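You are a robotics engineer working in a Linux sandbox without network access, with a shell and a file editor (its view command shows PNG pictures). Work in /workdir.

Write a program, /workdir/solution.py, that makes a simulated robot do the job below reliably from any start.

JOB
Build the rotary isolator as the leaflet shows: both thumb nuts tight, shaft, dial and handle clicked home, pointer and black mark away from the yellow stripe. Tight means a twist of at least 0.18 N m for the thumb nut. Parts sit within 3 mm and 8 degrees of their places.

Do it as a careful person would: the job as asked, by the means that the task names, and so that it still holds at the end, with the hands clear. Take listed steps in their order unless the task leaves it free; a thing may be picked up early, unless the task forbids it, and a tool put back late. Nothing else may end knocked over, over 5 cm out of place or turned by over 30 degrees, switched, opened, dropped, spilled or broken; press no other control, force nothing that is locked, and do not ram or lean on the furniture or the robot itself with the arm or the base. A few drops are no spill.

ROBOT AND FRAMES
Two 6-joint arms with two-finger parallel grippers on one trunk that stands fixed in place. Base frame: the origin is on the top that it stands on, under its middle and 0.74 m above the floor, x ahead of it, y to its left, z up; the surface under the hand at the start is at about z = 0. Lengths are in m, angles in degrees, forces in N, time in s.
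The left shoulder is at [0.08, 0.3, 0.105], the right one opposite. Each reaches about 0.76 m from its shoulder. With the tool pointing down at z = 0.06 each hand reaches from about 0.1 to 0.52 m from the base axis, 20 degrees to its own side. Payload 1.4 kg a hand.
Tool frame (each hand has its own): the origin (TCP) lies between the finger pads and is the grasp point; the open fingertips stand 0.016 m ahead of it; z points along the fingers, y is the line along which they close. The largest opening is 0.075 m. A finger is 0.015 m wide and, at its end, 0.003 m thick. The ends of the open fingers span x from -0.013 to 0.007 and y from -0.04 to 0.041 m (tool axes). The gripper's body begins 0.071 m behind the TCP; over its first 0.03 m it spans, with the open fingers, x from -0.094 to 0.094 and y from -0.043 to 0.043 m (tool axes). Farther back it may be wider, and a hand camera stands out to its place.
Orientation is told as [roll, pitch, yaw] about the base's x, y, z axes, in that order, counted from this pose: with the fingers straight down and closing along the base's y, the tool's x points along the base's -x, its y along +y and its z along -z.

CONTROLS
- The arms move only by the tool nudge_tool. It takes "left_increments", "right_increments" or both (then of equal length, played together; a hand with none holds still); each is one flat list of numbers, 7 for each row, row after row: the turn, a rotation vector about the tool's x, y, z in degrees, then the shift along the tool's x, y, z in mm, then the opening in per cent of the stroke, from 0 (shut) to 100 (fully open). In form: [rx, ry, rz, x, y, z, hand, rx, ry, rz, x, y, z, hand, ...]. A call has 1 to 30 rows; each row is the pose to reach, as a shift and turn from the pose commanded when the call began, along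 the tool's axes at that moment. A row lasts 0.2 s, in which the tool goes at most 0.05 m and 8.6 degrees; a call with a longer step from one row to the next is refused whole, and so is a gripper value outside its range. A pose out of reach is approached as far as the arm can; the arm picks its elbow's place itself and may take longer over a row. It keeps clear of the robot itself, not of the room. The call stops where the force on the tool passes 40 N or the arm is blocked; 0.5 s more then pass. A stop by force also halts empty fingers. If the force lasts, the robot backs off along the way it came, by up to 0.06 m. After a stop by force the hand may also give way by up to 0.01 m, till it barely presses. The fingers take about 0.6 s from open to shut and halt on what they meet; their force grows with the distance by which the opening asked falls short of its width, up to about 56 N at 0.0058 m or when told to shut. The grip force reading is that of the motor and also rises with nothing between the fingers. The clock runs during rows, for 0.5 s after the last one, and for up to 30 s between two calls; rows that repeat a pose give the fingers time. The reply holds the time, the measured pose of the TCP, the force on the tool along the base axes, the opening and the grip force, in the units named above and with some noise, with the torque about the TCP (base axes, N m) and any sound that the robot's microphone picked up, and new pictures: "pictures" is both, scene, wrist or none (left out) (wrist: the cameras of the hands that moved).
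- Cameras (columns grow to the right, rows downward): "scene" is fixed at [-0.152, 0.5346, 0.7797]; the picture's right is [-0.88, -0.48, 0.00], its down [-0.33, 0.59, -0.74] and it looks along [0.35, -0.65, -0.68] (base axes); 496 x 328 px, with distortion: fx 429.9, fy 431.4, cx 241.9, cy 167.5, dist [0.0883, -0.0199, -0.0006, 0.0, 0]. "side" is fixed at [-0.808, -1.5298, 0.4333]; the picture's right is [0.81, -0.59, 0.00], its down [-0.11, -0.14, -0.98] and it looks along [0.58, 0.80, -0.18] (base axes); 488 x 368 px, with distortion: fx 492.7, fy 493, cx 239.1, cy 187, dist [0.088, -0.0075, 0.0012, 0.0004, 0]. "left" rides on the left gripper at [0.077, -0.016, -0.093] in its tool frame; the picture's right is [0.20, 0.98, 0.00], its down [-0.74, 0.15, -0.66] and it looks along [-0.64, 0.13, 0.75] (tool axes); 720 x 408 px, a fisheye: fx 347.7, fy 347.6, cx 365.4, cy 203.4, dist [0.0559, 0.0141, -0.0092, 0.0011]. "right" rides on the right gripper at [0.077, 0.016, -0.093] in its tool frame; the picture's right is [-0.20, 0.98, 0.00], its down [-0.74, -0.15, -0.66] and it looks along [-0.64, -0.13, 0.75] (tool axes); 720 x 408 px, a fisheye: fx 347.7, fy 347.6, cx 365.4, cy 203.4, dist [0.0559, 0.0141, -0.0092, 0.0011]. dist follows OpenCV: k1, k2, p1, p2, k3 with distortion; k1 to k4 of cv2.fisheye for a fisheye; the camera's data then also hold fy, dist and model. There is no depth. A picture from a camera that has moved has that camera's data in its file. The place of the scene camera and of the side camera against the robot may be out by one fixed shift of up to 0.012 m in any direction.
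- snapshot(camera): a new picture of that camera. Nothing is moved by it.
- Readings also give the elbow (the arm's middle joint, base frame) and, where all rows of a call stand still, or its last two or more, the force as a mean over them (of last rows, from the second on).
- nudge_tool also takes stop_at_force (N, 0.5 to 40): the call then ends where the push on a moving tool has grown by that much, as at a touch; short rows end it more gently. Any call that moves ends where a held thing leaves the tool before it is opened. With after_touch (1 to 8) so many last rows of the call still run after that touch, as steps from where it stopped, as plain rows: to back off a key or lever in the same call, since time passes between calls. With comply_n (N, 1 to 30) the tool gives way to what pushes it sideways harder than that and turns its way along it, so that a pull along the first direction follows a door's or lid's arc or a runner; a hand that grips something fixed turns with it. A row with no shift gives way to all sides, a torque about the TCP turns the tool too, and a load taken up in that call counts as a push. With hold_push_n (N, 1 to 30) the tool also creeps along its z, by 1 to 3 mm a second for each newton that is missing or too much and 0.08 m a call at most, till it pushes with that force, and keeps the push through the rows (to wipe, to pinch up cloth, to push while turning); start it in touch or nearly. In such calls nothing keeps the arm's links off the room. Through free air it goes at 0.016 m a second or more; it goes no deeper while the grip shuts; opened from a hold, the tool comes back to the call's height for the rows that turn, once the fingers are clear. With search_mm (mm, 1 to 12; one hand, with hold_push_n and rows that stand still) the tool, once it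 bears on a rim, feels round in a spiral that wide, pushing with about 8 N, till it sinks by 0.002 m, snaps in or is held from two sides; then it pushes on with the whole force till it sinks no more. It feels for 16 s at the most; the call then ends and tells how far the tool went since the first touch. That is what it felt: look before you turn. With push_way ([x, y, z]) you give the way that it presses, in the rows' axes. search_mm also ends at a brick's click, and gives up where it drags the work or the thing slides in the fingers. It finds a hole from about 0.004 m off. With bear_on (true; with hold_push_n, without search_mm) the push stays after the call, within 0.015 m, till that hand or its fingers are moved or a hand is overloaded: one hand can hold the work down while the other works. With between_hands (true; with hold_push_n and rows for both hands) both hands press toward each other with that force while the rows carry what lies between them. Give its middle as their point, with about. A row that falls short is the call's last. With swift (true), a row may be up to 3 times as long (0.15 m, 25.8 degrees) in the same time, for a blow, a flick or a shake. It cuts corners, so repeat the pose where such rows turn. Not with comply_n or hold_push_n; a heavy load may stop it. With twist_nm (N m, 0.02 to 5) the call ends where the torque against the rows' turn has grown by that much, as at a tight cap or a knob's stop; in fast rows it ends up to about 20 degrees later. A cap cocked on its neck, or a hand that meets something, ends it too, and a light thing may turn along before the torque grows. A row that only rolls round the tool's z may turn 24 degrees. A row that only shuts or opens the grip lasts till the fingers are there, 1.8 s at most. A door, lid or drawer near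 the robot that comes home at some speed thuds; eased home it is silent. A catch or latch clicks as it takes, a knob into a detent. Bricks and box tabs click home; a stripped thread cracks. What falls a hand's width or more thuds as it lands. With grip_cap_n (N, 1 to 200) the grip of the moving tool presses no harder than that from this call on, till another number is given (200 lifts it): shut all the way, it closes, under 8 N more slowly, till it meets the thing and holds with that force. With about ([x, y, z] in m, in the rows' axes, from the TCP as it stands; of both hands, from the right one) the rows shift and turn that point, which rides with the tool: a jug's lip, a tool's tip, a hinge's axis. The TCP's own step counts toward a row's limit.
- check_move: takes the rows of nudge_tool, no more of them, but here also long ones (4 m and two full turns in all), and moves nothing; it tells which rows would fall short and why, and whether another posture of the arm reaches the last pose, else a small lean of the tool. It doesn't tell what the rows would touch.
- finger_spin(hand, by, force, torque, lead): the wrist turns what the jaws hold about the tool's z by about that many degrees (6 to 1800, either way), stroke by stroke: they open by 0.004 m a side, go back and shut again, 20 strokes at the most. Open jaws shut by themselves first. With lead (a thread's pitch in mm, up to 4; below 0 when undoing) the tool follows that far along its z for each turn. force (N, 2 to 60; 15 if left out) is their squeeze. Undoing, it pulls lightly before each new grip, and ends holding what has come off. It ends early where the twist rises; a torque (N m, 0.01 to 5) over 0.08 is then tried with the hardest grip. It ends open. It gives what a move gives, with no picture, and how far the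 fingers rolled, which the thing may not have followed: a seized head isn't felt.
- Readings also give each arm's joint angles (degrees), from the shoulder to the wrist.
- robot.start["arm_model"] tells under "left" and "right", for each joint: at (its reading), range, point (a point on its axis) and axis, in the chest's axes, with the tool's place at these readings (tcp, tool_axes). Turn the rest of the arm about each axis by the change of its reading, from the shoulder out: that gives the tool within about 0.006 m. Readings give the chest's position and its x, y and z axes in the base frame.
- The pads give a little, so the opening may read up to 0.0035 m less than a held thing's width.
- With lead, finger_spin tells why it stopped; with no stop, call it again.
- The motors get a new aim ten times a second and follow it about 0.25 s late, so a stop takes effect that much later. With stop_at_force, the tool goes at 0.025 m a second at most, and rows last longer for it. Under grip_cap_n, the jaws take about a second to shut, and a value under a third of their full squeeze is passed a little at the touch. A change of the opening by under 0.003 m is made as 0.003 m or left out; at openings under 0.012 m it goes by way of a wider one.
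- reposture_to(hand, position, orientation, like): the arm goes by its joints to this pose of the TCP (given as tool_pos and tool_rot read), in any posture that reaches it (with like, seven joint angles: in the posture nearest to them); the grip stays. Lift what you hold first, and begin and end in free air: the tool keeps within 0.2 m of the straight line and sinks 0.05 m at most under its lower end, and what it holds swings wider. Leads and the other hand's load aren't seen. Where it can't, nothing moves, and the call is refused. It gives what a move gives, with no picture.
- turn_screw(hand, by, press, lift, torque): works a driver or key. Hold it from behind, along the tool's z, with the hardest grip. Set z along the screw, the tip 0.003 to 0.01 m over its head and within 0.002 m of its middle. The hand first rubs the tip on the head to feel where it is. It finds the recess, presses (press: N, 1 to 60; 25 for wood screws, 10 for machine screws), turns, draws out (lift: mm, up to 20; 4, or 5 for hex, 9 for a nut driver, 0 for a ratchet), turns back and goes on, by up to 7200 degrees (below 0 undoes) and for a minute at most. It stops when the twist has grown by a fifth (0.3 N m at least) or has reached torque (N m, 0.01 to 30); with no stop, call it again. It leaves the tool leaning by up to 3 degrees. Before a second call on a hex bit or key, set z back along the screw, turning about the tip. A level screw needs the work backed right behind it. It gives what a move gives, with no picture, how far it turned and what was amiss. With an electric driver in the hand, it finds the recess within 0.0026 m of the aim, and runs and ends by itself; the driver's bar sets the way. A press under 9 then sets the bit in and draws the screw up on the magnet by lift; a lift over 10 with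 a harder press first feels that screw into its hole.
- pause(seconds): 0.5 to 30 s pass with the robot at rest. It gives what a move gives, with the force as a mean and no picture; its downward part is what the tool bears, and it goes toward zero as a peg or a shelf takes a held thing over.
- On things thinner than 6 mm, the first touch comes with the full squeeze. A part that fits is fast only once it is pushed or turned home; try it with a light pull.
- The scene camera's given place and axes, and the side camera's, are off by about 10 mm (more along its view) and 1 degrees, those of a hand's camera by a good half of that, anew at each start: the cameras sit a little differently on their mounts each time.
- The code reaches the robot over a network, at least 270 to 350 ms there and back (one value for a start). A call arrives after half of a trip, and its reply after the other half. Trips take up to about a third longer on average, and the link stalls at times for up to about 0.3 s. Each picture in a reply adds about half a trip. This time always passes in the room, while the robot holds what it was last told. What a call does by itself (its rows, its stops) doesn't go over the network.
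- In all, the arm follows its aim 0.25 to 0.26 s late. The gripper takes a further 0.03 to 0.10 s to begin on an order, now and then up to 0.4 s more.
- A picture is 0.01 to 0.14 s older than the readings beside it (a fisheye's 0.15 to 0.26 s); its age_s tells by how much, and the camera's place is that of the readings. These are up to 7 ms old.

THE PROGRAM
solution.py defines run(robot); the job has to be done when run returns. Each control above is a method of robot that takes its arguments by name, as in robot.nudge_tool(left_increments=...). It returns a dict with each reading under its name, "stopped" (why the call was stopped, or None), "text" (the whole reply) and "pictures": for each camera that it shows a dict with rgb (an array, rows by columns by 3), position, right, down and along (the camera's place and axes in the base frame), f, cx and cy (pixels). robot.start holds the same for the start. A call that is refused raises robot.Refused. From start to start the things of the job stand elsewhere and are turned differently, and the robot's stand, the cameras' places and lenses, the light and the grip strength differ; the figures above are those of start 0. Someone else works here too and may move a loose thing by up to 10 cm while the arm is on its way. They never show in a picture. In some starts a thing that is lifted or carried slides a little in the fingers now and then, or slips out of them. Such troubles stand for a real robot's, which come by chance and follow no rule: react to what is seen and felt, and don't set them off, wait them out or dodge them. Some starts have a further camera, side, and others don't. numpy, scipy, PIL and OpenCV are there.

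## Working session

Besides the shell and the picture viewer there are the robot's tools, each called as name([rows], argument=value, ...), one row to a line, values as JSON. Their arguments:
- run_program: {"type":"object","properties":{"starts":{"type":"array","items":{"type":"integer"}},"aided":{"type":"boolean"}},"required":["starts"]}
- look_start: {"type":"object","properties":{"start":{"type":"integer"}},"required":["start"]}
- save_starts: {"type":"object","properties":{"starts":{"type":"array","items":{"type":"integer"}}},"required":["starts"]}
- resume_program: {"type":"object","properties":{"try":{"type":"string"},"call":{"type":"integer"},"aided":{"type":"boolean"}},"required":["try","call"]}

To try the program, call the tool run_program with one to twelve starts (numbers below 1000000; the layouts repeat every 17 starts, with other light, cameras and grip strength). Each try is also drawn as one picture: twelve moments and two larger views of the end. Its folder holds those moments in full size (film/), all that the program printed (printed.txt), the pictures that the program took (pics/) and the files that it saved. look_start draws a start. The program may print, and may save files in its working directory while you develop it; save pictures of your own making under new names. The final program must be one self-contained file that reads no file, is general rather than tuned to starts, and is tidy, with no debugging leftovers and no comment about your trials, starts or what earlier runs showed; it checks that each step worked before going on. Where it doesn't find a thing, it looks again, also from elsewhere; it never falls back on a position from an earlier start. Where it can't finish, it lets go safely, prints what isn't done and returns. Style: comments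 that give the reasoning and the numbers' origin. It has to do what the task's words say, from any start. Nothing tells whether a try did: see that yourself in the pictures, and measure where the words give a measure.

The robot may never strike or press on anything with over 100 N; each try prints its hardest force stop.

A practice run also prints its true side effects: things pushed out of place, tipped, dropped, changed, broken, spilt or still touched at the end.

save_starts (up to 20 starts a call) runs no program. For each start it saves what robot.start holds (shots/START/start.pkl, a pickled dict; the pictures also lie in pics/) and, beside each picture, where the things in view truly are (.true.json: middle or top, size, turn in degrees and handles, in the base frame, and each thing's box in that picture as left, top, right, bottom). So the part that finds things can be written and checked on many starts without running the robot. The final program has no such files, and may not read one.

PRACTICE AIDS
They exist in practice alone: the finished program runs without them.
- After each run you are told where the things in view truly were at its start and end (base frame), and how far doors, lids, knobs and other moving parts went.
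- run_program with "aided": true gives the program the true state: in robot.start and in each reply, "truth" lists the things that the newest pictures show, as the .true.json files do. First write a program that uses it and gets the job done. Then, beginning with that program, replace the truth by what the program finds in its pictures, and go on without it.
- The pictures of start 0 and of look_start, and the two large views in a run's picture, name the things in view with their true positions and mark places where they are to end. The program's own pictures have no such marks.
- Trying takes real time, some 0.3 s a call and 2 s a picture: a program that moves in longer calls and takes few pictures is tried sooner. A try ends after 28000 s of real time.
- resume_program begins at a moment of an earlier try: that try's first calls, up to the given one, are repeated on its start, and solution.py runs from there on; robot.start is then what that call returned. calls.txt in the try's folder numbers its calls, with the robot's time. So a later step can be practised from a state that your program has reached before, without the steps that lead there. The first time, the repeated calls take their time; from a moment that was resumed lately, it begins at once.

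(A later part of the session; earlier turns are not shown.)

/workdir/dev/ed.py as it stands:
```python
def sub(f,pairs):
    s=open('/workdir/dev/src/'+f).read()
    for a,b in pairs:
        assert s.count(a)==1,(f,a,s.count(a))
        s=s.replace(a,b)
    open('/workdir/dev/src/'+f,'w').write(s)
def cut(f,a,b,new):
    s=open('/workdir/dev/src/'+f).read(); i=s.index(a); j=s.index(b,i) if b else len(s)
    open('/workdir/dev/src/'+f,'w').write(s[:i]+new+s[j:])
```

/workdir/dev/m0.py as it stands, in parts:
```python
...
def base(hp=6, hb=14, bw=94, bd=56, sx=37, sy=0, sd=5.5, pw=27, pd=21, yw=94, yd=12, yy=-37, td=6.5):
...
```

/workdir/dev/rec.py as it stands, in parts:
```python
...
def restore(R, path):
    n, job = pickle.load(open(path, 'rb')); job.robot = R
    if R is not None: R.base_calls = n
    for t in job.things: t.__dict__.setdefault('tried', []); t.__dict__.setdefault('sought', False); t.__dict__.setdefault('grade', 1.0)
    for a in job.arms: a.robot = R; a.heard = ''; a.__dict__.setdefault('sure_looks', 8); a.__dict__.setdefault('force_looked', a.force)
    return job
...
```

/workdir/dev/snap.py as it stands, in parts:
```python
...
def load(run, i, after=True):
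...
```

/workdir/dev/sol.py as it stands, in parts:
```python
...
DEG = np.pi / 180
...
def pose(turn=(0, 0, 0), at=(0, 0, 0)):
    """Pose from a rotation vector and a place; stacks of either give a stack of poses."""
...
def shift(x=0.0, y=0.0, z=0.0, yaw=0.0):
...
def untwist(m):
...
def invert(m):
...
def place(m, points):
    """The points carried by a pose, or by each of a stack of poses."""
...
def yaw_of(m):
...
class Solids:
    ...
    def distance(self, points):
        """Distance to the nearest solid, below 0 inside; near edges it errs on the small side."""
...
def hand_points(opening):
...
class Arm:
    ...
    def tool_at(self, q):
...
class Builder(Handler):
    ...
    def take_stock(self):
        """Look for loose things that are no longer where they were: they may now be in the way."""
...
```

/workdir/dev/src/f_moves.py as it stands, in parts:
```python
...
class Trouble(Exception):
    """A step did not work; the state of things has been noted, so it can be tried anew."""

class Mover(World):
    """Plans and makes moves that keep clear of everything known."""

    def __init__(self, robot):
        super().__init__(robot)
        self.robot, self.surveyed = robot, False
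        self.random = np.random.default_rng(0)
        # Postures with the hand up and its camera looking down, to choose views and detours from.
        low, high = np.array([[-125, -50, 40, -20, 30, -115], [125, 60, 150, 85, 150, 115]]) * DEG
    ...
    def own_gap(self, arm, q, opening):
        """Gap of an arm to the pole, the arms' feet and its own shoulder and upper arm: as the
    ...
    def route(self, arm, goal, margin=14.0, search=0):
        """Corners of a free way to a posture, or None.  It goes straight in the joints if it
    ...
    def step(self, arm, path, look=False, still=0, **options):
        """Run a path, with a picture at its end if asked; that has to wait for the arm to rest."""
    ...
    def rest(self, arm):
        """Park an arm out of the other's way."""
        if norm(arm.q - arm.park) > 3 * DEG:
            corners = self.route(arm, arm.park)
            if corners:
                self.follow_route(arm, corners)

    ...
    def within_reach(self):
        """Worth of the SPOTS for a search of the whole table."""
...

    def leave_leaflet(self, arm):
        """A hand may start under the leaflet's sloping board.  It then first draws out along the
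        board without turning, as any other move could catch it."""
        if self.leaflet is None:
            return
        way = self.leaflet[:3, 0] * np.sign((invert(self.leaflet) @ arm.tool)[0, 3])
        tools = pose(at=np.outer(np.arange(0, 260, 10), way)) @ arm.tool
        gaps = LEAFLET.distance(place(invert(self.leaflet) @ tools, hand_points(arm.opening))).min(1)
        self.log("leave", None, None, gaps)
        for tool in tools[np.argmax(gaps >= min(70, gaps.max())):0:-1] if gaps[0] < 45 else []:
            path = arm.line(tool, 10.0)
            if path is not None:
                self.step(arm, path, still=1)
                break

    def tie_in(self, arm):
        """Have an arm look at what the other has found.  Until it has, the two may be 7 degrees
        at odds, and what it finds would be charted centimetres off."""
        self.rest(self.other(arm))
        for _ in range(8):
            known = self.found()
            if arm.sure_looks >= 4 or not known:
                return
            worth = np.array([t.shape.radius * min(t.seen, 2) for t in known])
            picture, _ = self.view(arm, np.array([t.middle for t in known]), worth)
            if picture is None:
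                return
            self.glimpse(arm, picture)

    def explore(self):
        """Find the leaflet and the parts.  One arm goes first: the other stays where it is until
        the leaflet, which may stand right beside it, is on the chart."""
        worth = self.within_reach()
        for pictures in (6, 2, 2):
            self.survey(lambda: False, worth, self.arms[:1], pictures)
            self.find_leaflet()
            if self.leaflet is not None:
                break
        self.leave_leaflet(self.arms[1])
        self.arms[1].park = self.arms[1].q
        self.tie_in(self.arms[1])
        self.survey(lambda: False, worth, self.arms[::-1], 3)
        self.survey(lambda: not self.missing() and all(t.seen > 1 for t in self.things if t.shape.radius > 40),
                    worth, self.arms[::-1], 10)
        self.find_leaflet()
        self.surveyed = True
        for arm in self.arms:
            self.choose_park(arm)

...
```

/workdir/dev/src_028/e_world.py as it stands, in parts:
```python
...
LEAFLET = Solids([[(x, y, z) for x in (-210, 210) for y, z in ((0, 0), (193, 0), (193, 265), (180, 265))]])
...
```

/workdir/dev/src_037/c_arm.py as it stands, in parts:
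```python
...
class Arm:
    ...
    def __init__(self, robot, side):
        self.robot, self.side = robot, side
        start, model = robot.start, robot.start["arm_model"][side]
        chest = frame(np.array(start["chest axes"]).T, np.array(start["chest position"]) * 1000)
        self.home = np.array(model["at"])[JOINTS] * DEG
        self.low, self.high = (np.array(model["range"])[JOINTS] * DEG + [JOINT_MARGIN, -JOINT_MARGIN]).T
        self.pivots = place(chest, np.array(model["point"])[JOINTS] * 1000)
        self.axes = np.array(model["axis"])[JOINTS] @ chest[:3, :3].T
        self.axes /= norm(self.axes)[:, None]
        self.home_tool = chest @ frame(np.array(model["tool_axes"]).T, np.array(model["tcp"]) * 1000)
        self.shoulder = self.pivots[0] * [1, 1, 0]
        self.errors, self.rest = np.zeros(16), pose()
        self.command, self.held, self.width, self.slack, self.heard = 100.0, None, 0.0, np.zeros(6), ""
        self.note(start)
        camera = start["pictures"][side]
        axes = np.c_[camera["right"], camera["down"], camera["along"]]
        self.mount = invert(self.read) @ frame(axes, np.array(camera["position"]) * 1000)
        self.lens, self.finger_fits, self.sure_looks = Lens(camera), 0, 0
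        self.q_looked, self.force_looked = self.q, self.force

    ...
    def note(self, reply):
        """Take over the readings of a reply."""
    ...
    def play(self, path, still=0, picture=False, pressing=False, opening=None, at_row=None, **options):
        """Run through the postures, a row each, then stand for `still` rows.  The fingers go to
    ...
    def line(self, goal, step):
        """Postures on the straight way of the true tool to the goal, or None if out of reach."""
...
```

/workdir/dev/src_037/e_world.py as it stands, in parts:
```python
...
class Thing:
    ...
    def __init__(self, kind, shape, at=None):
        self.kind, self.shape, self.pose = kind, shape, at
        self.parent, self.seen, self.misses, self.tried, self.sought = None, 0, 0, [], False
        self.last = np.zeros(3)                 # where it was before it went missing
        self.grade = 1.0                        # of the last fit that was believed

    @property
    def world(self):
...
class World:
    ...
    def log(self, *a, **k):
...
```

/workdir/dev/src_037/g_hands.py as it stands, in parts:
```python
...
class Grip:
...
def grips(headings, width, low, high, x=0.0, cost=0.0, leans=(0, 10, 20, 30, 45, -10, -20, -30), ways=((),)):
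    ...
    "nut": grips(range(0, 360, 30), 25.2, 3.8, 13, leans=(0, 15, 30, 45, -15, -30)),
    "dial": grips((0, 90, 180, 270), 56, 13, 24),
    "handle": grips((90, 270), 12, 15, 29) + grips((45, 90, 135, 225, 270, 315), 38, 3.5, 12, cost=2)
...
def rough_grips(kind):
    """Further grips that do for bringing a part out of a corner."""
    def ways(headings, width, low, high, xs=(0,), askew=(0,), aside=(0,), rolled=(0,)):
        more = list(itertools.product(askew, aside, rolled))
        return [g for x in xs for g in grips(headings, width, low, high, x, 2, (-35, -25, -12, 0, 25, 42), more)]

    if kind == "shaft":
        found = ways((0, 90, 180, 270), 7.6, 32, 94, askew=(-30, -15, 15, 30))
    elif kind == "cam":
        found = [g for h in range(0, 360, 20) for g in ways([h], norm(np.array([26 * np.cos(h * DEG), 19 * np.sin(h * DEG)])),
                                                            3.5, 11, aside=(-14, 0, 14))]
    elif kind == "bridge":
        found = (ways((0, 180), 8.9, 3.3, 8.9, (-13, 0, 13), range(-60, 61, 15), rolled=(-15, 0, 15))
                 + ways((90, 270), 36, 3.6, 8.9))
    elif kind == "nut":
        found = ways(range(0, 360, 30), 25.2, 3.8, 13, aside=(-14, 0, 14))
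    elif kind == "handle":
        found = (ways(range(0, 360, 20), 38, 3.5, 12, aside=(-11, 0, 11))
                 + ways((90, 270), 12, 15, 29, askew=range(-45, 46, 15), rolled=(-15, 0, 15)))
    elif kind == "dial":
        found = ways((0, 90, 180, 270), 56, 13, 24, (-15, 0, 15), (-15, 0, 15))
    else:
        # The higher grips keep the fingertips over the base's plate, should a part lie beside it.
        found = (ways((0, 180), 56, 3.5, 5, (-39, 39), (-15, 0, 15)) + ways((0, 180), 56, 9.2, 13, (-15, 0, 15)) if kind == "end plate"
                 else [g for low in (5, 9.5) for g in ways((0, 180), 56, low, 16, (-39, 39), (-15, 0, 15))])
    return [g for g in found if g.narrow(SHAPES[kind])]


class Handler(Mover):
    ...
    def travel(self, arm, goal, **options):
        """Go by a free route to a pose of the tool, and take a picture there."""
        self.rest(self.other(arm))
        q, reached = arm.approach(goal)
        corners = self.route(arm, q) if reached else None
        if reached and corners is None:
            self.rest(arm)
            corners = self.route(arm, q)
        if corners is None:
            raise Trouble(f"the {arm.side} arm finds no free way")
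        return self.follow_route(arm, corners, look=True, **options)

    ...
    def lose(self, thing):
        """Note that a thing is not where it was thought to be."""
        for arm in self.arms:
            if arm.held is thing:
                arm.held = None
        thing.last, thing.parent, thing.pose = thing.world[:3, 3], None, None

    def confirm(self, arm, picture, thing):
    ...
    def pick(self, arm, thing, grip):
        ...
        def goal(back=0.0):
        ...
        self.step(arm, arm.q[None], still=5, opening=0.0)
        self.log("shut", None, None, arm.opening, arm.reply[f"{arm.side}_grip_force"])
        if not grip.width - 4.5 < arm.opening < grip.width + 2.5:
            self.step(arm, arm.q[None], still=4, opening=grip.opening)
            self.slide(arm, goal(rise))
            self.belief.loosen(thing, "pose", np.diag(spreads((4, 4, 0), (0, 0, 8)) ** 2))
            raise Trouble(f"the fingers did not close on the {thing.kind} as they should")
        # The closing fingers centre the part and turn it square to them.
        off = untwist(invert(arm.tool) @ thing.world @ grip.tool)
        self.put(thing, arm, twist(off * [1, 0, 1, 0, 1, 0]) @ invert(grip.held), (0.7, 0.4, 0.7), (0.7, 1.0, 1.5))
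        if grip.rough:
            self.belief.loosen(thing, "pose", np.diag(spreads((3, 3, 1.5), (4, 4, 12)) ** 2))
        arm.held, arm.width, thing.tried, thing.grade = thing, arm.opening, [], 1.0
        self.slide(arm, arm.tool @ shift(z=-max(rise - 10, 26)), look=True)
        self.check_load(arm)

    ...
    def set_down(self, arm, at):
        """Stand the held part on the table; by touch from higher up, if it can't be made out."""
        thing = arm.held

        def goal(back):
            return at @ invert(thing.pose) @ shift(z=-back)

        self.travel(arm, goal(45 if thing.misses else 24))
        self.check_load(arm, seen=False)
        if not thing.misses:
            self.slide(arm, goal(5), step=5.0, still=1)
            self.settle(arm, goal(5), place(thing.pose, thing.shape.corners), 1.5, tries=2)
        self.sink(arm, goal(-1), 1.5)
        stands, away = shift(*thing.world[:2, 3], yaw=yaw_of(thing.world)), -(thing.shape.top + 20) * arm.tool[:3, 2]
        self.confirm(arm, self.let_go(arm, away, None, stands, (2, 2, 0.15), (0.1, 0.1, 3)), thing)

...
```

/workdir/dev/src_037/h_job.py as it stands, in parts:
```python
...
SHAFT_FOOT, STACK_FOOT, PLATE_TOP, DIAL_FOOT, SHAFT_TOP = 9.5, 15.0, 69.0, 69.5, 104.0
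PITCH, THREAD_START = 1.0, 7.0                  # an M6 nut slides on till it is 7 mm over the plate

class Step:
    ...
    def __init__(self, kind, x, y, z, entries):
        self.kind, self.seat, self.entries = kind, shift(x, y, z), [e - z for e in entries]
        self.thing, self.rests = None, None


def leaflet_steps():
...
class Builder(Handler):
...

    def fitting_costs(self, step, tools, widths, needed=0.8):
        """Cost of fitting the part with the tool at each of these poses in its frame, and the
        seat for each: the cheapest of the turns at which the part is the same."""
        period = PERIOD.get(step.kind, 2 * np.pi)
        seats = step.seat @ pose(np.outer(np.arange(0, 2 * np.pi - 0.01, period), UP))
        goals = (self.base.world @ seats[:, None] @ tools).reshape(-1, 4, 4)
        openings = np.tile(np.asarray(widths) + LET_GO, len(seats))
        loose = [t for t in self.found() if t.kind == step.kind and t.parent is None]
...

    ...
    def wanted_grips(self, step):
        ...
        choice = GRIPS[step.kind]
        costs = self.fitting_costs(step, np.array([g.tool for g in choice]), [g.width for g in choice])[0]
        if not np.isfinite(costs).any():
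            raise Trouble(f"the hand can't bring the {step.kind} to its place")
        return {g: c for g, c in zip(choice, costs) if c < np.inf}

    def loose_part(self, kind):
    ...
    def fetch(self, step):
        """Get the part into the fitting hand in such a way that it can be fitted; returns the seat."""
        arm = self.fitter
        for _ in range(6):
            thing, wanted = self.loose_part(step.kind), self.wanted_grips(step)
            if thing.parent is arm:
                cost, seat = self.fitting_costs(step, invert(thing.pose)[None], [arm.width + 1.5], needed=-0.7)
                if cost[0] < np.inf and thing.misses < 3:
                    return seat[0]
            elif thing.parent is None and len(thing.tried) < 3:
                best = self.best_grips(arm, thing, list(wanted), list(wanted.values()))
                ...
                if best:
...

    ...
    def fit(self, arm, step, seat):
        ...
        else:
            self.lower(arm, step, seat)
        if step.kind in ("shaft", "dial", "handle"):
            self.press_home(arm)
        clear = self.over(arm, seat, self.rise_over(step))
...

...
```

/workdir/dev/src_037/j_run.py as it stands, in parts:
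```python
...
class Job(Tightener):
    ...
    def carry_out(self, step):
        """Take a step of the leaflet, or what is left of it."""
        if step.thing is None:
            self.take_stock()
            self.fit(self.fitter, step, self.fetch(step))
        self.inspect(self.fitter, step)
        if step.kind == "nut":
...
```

```bash
cd /workdir/dev; for r in ../runs/0[23]*_start{12,29,46,1,18,35}; do [ -f $r/dev.txt ] && { echo "$(basename $r) $(grep -m1 -A1 '^leave' $r/dev.txt | cut -c1-60 | tr '\n' '|') $(grep -c blocked $r/dev.txt)"; }; done; cat > t43.py <<'E'
import snap, rec, sol, sys
from sol import *
for run in sys.argv[1:]:
    job = rec.restore(None, f'/workdir/runs/{run}/ck_e.pkl'); arm = job.arms[1]; L = job.leaflet
    T = invert(L) @ arm.tool_at(arm.home); p = place(T, hand_points(75))
    print(run, 'leaflet', L[:2,3], yaw_of(L)/DEG, 'tcp', T[:3,3], 'min', p.min(0), 'max', p.max(0))
    under = p[p[:,0] > -225]; print('   under', under.min(0), under.max(0))
    f = job.fences; n = f[:, :2] @ L[:2,:2]; d = -(f[:, :2] @ L[:2,3] + f[:,2]); print('   fences', [(a.round(2).tolist(), round(b)) for a,b in zip(n,d) if a[1] > .95])
E
python t43.py 037_start46 037_start35 $(cd ../runs; ls -d 03[3-6]_start{12,29,46} 2>/dev/null | while read r; do [ -f $r/ck_e.pkl ] && echo $r; done); sed -n '/def find_leaflet/,/^    def [a-z_]*(self.*[^t]):$/p' src/e_world.py | head -70
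```

```text
025_start12  0
028_start46 leave  [-39.28 -38.76 -38.47 -34.21 -32.59 -32.59 -31.07 -30|check  every row is in reach| 2
036_start46 leave  [-45.79 -45.02 -41.47 -38.2  -37.86 -33.69 -33.69 -33|check  every row is in reach| 1
037_start46 leave  [-44.55 -43.94 -42.38 -38.97 -37.51 -33.18 -33.18 -33|CALL 13 51.0 stopped in row 20 (left hand): the arm was bloc| 6
025_start1  0
027_start18 leave  [621.64 621.64 621.64 621.64 621.64 621.64 621.64 621|PIC 8 call 14| 0
028_start35 leave  [-13.74  -7.74   2.26  12.26  22.26  32.26  42.26  52|check  every row is in reach| 0
036_start35 leave  [-13.47  -9.41   0.59  10.59  20.59  30.59  40.59  50|check  every row is in reach| 0
037_start35 leave  [-13.47  -9.41   0.59  10.59  20.59  30.59  40.59  50|check  every row is in reach| 0
037_start46 leaflet [442. -40.] -43.99999999999999 tcp [-247.09  157.05  114.67] min [-338.56   64.92   97.11] max [-134.6   272.45  314.52]
   under [-224.17  113.06   98.29] [-134.6   268.43  314.52]
   fences [([0.12, 0.99], 250), ([0.05, 1.0], 253), ([-0.12, 0.99], 344)]
037_start35 leaflet [ 514. -100.] -36.0 tcp [-287.36  188.57  130.49] min [-391.58  109.02  112.29] max [-174.43  294.91  331.65]
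   under [-225.    162.03  154.33] [-174.43  267.77  329.96]
   fences [([0.16, 0.99], 259)]
    def find_leaflet(self):
        """The leaflet is a 420 mm front edge with bare table before it and none behind."""
        covered = (self.viewed & ~self.table)[::2, ::2] & self.on_table
        chart = covered.astype(np.float32) - self.table[::2, ::2]
        x, y = np.meshgrid(*[np.arange(-45, 46) * 2 * CELL] * 2)
        best = (0.0,)
        for yaw in np.arange(-180, 180, 2) * DEG:
            u, v = x * np.cos(yaw) + y * np.sin(yaw), y * np.cos(yaw) - x * np.sin(yaw)
            behind = (np.abs(u) < 210) & (v > 0) & (v < 70)
            before = (np.abs(u) < 250) & (v < 0) & (v > -40)
            beside = (np.abs(u) > 210) & (np.abs(u) < 260) & (v > 0) & (v < 25)
            template = (behind / behind.sum() - (before | beside) / (before | beside).sum()).astype(np.float32)
            merit = cv2.filter2D(chart, -1, template, borderType=cv2.BORDER_CONSTANT)
            row, column = np.unravel_index(merit.argmax(), merit.shape)
            best = max(best, (merit[row, column], *CHART[2 * row, 2 * column, :2], yaw))
        self.log("leaflet", None, None, best)
        if best[0] > 1.1:                       # 2 is a perfect match, and 1 one side of it
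            self.leaflet = shift(best[1], best[2], yaw=best[3])

    def log(self, *a, **k):
```

look_start(start=46)

```text
clock: 0.0
left_tool_pos: [0.3893, 0.2177, 0.1214]
left_tool_rot: [-0.6, -0.3, 0.4]
left_contact_force: [-0.5, -0.3, -0.4]
left_moment: [-0.01, -0.03, 0.02]
left_width: 0.075
left_grip_force: 0.1
left_joint angles: [12.2, 24.3, 0.0, 75.7, 79.5, 89.5, 12.6]
left_elbow: [0.186, 0.273, 0.346]
right_tool_pos: [0.3997, -0.2972, 0.1306]
right_tool_rot: [0.5, -0.5, 0.6]
right_contact_force: [-1.4, 0.5, -0.6]
right_moment: [0.0, 0.01, 0.0]
right_width: 0.075
right_grip_force: 0.0
right_joint angles: [0.3, 24.8, 0.0, 72.9, 81.8, 89.5, -0.3]
right_elbow: [0.191, -0.2991, 0.3449]
chest position: [-0.0, 0.0001, 0.1048]
chest axes: [[1.0, 0.0, 0.0], [0.0, 1.0, 0.0], [0.0, 0.0, 1.0]]
pictures: runs/038_start46/pics/000_scene.png, runs/038_start46/pics/000_right.png, runs/038_start46/pics/000_left.png, runs/038_start46/pics/000_side.png
```

```bash
cd /workdir/dev; python - <<'E'
import cv2, numpy as np
d='/workdir/runs/038_start46/pics/000_'
a=cv2.resize(cv2.imread(d+'scene.png'),None,fx=1.5,fy=1.5,interpolation=cv2.INTER_CUBIC); b=cv2.resize(cv2.imread(d+'side.png')[60:300,100:420],None,fx=2.05,fy=2.05,interpolation=cv2.INTER_CUBIC); c=cv2.imread(d+'left.png')
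H=492; top=np.hstack([a[:H],b[:H]]); out=np.zeros((H+408,top.shape[1],3),np.uint8); out[:H]=top; out[H:,:720]=c[::-1,::-1]; cv2.imwrite('/workdir/v/a.png',out)
E
python - <<'E'
import pickle, numpy as np
np.set_printoptions(precision=3, suppress=True, linewidth=200)
for run in ('037_start46','036_start46','028_start46'):
    L=pickle.load(open(f'/workdir/runs/{run}/log.pkl','rb')); print(run); n=0
    for i,(name,kw,o) in enumerate(L[:60]):
        if 'left_increments' in kw and name=='nudge_tool':
            print(i,len(kw['left_increments'])//7, np.array(o['left_tool_pos']), o['left_tool_rot'], o['left_contact_force'], o['left_moment'], o['left_joint angles'], str(o['stopped'])[:50]); n+=1
            if n>5: break
E
```

```text
037_start46
13 21 [0.255 0.337 0.124] [-0.8, 1.7, 0.2] [-3.9, 0.3, -0.4] [-0.01, 0.07, -0.01] [-9.1, -5.0, 0.0, 110.0, 76.8, 89.5, -8.9] stopped in row 20 (left hand): the arm was blocked
15 14 [0.391 0.222 0.12 ] [-0.2, -0.4, 0.5] [4.0, -0.1, 0.6] [0.0, 0.01, -0.03] [11.6, 24.6, 0.0, 75.6, 79.4, 89.8, 12.1] None
29 19 [0.297 0.306 0.121] [-0.5, 0.5, 0.2] [-3.5, -1.5, -1.6] [-0.02, 0.05, -0.02] [-1.5, 2.5, 0.0, 102.9, 75.1, 89.6, -1.2] stopped in row 15 (left hand): the arm was blocked
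31 10 [0.295 0.307 0.157] [-0.2, 0.9, 0.3] [1.7, 0.5, 1.3] [-0.01, 0.06, 0.01] [-1.5, 2.6, 0.0, 94.8, 83.5, 89.8, -1.2] stopped in row 4 (left hand): the arm was blocked;
33 9 [0.325 0.289 0.176] [-0.2, -2.3, -0.4] [3.4, -0.8, 1.8] [0.0, -0.03, 0.04] [2.0, 7.1, 0.0, 85.0, 85.6, 89.8, 1.6] stopped in row 5 (left hand): the force on the too
35 6 [0.384 0.219 0.122] [-0.5, 0.0, -0.7] [2.3, -0.1, 1.3] [-0.05, 0.04, -0.04] [12.3, 23.3, 0.0, 77.1, 79.5, 89.5, 11.6] None
036_start46
17 21 [0.166 0.022 0.206] [-4.9, 44.4, 38.3] [3.0, -0.7, 1.2] [0.02, -0.05, -0.06] [39.6, 2.2, 0.0, 101.8, 81.0, 45.6, 77.8] None
19 6 [0.147 0.01  0.195] [-12.0, 51.3, 49.9] [1.2, 0.1, -0.4] [0.04, 0.02, 0.03] [43.0, -17.6, 0.0, 127.3, 48.3, 41.2, 108.7] None
21 6 [0.151 0.089 0.199] [-17.9, 58.7, 38.8] [-1.5, 0.1, -1.4] [0.05, -0.01, -0.01] [21.7, -11.5, 0.0, 126.4, 80.1, 30.8, 62.0] None
23 16 [0.035 0.072 0.174] [-10.5, 13.1, -2.5] [-0.5, 0.1, -2.0] [0.01, -0.01, -0.02] [74.3, -15.1, 0.0, 110.4, 78.5, 74.4, 73.9] None
25 29 [0.288 0.342 0.205] [-11.4, 47.6, -139.4] [-0.4, -1.2, 0.8] [-0.04, 0.03, 0.0] [30.8, -26.7, 0.0, 127.0, 75.9, 138.5, -105.3] None
27 14 [0.219 0.393 0.173] [25.7, 26.7, -49.7] [-0.7, 0.1, -0.9] [0.03, 0.02, -0.02] [11.5, -20.2, 0.0, 122.0, 81.7, 126.2, -43.3] None
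028_start46
9 23 [0.287 0.347 0.202] [-12.6, 47.3, -140.5] [0.8, -0.2, 1.7] [-0.05, 0.05, 0.01] [29.4, -27.7, 0.0, 128.1, 75.0, 138.4, -107.5] None
11 6 [0.291 0.274 0.167] [-9.3, 41.4, -150.0] [0.1, 0.6, -0.3] [0.03, 0.0, -0.01] [44.5, -22.9, 0.0, 129.7, 71.9, 132.2, -102.5] None
13 10 [0.248 0.335 0.207] [19.5, 27.6, -95.6] [0.6, -0.4, -1.2] [0.02, -0.06, -0.03] [30.2, -30.4, 0.0, 118.9, 83.2, 122.4, -72.7] None
15 30 [0.204 0.394 0.198] [-17.7, -5.0, 120.4] [0.4, 0.2, -0.7] [0.03, 0.03, -0.02] [-47.8, -33.5, 0.0, 112.6, 82.5, 89.4, 71.9] None
16 5 [0.207 0.407 0.206] [-19.4, 0.3, 134.8] [0.0, -0.2, -1.7] [0.04, 0.05, -0.02] [-52.8, -33.6, 0.0, 112.0, 82.5, 87.1, 82.5] None
18 14 [0.229 0.112 0.195] [-11.0, 41.1, 73.8] [0.3, -0.2, 0.7] [0.06, -0.05, -0.02] [14.0, -23.5, 0.0, 124.0, 66.8, 49.3, 96.7] None
```

View /workdir/v/a.png

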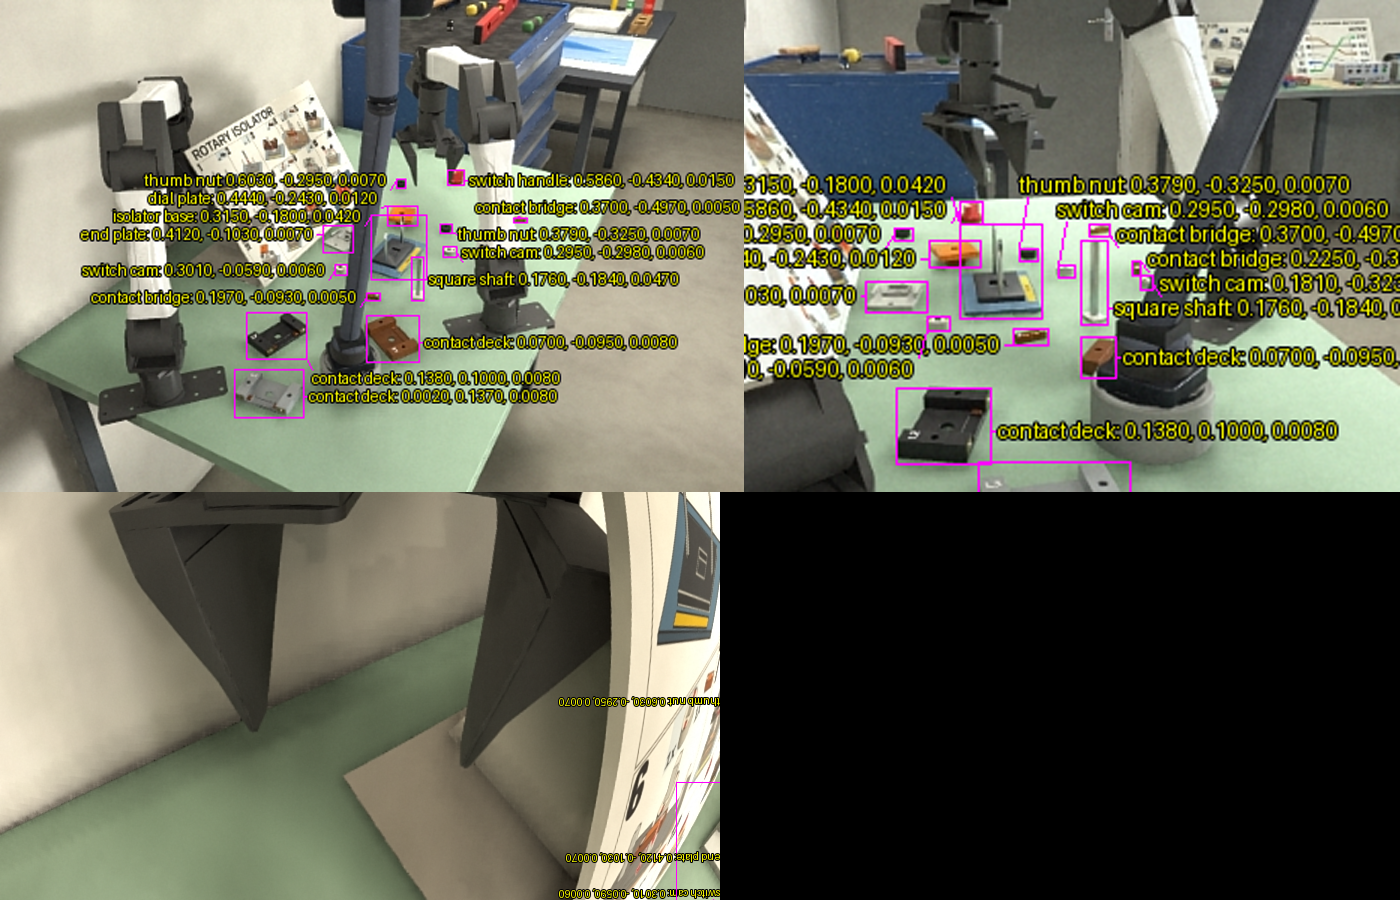

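```bash
cd /workdir/dev; cat > /tmp/e2.py <<'E'
import sys; sys.path.insert(0,'/workdir/dev')
from ed import *
cut('f_moves.py', '    def leave_leaflet', '    def tie_in', '''    def leave_leaflet(self, arm):
        """A hand may start under the leaflet's sloping board.  It then first draws out along the
        board without turning, as any other move could catch it.  It veers a little to the front,
        for a wall may stand behind."""
        if self.leaflet is None:
            return
        way = self.leaflet[:3, :3] @ [np.sign((invert(self.leaflet) @ arm.tool)[0, 3]), -0.3, 0]
        tools = pose(at=np.outer(np.arange(0, 150, 10), way)) @ arm.tool
        gaps = LEAFLET.distance(place(invert(self.leaflet) @ tools, hand_points(arm.opening))).min(1)
        self.log("leave", None, None, gaps)
        for tool in tools[np.argmax(gaps >= min(70, gaps.max())):0:-1] if gaps[0] < 45 else []:
            path = arm.line(tool, 10.0)
            if path is not None and self.own_gap(arm, path, arm.opening).min() > 15:
                arm.play(path, still=1)
                break

''')
sub('f_moves.py', [('''        worth = self.within_reach()
        for pictures in (6, 2, 2):''', '''        worth, self.arms[1].park = self.within_reach(), self.arms[1].q
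        for pictures in (6, 2, 2):'''),
('''            corners = self.route(arm, arm.park)
''', '''            corners = self.route(arm, arm.park, search=100)
''')])
sub('g_hands.py', [('''        corners = self.route(arm, q) if reached else None
        if reached and corners is None:
            self.rest(arm)
            corners = self.route(arm, q)
''', '''        corners = (self.route(arm, q, search=200) or self.route(arm, q, 7.0, 200)) if reached else None
'''),
('"dial": grips((0, 90, 180, 270), 56, 13, 24),', '"dial": grips((0, 90, 180, 270), 56, 15.5, 24),'),
('found = ways((0, 90, 180, 270), 56, 13, 24, (-15, 0, 15), (-15, 0, 15))', 'found = ways((0, 90, 180, 270), 56, 14, 24, (-15, 0, 15), (-15, 0, 15))'),
('''        off = untwist(invert(arm.tool) @ thing.world @ grip.tool)
''', '''        off, thing.taken_from = untwist(invert(arm.tool) @ thing.world @ grip.tool), thing.world
'''),
('''        arm.held, arm.width, thing.tried, thing.grade = thing, arm.opening, [], 1.0
''', '''        arm.held, arm.width, arm.grip, arm.tries, thing.grade = thing, arm.opening, grip, 0, 1.0
'''),
('''        thing.last, thing.parent, thing.pose = thing.world[:3, 3], None, None
''', '''        thing.last, thing.parent, thing.pose, thing.tried = thing.world[:3, 3], None, None, []
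'''),
('''        """Stand the held part on the table; by touch from higher up, if it can't be made out."""
''', '''        """Stand the held part on the table; by touch from higher up, if it can't be made out.
        If no way leads to the place, it goes back where it was taken."""
'''),
('''        self.travel(arm, goal(45 if thing.misses else 24))
''', '''        try:
            self.travel(arm, goal(45 if thing.misses else 24))
            thing.tried = []
        except NoWay:
            at = thing.taken_from
            self.travel(arm, goal(24))
'''),
('raise Trouble(f"the {arm.side} arm finds no free way")', 'raise NoWay(f"the {arm.side} arm finds no free way")'),
])
sub('f_moves.py', [('''class Mover(World):''', '''class NoWay(Trouble):
    """No route was found; nothing has moved."""


class Mover(World):''')])
sub('e_world.py', [('''        self.last = np.zeros(3)                 # where it was before it went missing
''', '''        self.last = np.zeros(3)                 # where it was before it went missing
        self.taken_from = None                  # its pose when it was last picked up
''')])
sub('c_arm.py', [('''        self.note(start)
        camera''', '''        self.grip, self.tries = None, 0         # of the part held, and how often it was tried to fit it
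        self.note(start)
        camera''')])
sub('h_job.py', [('''        self.thing, self.rests = None, None
''', '''        self.thing, self.rests = None, None
        self.failed = []                        # headings of the grips with which it did not go in
'''),
('''        seat for each: the cheapest of the turns at which the part is the same."""
''', '''        seat for each: the cheapest of the turns at which the part is the same.  A part that snaps
        needs room to be pressed; a bridge drops the last bit if the fingers stand on its rim."""
        above = 1.5 if step.kind == "bridge" else -2.0 * (step.kind in SNAP_PARTS)
'''),
('goals = (self.base.world @ seats[:, None] @ tools)', 'goals = (self.base.world @ shift(z=above) @ seats[:, None] @ tools)'),
('''        costs = self.fitting_costs(step, np.array([g.tool for g in choice]), [g.width for g in choice])[0]
        if not np.isfinite(costs).any():
            raise Trouble(f"the hand can't bring the {step.kind} to its place")
        return {g: c for g, c in zip(choice, costs) if c < np.inf}
''', '''        for needed in (0.8, -0.7):
            costs = self.fitting_costs(step, np.array([g.tool for g in choice]), [g.width for g in choice], needed)[0]
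            if np.isfinite(costs).any():
                return {g: c + 2 * step.failed.count(g.key[1]) for g, c in zip(choice, costs) if c < np.inf}
        raise Trouble(f"the hand can't bring the {step.kind} to its place")
'''),
('def fitting_costs(self, step, tools, widths, needed=0.8):', 'def fitting_costs(self, step, tools, widths, needed):'),
('''        """Get the part into the fitting hand in such a way that it can be fitted; returns the seat."""
''', '''        """Get the part into the fitting hand in such a way that it can be fitted; returns the seat.
        After three tries with one hold, the part is set down and taken anew."""
'''),
('''                cost, seat = self.fitting_costs(step, invert(thing.pose)[None], [arm.width + 1.5], needed=-0.7)
                if cost[0] < np.inf and thing.misses < 3:
                    return seat[0]
''', '''                cost, seat = self.fitting_costs(step, invert(thing.pose)[None], [arm.width + 1.5], -1.5)
                arm.tries += 1
                if cost[0] < np.inf and thing.misses < 3 and arm.tries <= 3:
                    return seat[0]
                step.failed += [arm.grip.key[1]] * (arm.tries > 1)
'''),
('''        if step.kind in ("shaft", "dial", "handle"):
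''', '''        if step.kind in SNAP_PARTS:
'''),
('''PITCH, THREAD_START = 1.0, 7.0 ''', '''SNAP_PARTS = ("shaft", "dial", "handle")
PITCH, THREAD_START = 1.0, 7.0 '''),
])
E
python /tmp/e2.py; sed -i "s/t.__dict__.setdefault('grade', 1.0)/t.__dict__.setdefault('grade', 1.0); t.__dict__.setdefault('taken_from', t.pose)/; s/a.__dict__.setdefault('force_looked', a.force)/a.__dict__.setdefault('force_looked', a.force); a.__dict__.setdefault('tries', 0); a.__dict__.setdefault('grip', None)/" rec.py; grep -n "tried" src/*.py | cut -c1-170; bash fk.sh 037_start46 037_start49 037_start32 037_start48 037_start35 037_start57
```

```text
src/c_arm.py:33:        self.grip, self.tries = None, 0         # of the part held, and how often it was tried to fit it
src/e_world.py:61:        self.parent, self.seen, self.misses, self.tried, self.sought = None, 0, 0, [], False
src/e_world.py:393:                    thing.tried = []
src/f_moves.py:17:    """A step did not work; the state of things has been noted, so it can be tried anew."""
src/g_hands.py:138:        costs += [sum(1.5 + 2 * (key == g.key) for side, key in thing.tried if (side, key[1]) == (arm.side, g.key[1]))
src/g_hands.py:173:        thing.last, thing.parent, thing.pose, thing.tried = thing.world[:3, 3], None, None, []
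src/g_hands.py:206:        thing.tried.append((arm.side, grip.key))
src/g_hands.py:275:            thing.tried = []
src/h_job.py:105:            elif thing.parent is None and len(thing.tried) < 3:
src/h_job.py:197:        round about are tried."""
145 MB 037_start46 22 24 20 22 24 20 21 26 20 21 24 93 73 21 22 | 455 calls 154 pics 2928 rows 32 s
154 MB 037_start49 22 37 20 22 38 21 22 24 21 34 25 72 105 22 23 | 510 calls 173 pics 3408 rows 39 s
157 MB 037_start32 22 38 20 22 37 21 22 24 21 33 25 72 105 22 23 | 509 calls 173 pics 3394 rows 32 s
163 MB 037_start48 22 25 21 21 25 21 21 38 21 22 24 73 95 22 22 | 475 calls 159 pics 3186 rows 29 s
151 MB 037_start35 22 40 20 32 25 20 21 24 21 21 26 88 73 21 22 | 477 calls 163 pics 3161 rows 32 s
163 MB 037_start57 21 25 20 22 24 20 21 38 20 22 25 74 89 23 22 | 467 calls 158 pics 3145 rows 33 s
```

```bash
cd /workdir/dev; python - <<'E'
from ed import *
sub('j_run.py', [('''        if step.thing is None:
            self.take_stock()
''', '''        self.take_stock()
        if step.thing is None:
''')])
E
bash build.sh; cat t40.py; cat ../solution.py
```

```text
import pickle, glob, sys, re, numpy as np
tot = 0
for f in sorted(glob.glob('/workdir/runs/0[1-9]*/log.pkl')):
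    d = f[:-8]
    try: L = pickle.load(open(f, 'rb')); txt = open(d + '/dev.txt').read()
    except Exception: continue
    grabs = 0; was = {}; out = []; tg = 0; t_last = 0
    for i, (n, k, o) in enumerate(L):
        if n != 'nudge_tool': continue
        s = 'left' if 'left_increments' in k else 'right'; cmd = k[s + '_increments'][-1]
        if 'left the tool' in (o.get('stopped') or ''): out.append(f'grab#{grabs} w={w * 1000:.0f} t={o["clock"]:.0f} dt={o["clock"] - tg:.1f} z={o[s + "_tool_pos"][2] * 1000:.0f}')
        if cmd == 0 and was.get(s, 1) != 0 and o[s + '_tool_pos'][2] < 0.06: grabs += 1; tg = o['clock']; w = o[s + '_width']
        was[s] = cmd; t_last = o['clock']
    tot += grabs
    if out: print(d.split('/')[-1], grabs, 'grabs', out)
print(tot)
import sys; sys.path.insert(0,'/workdir/dev')
from drive import run
```

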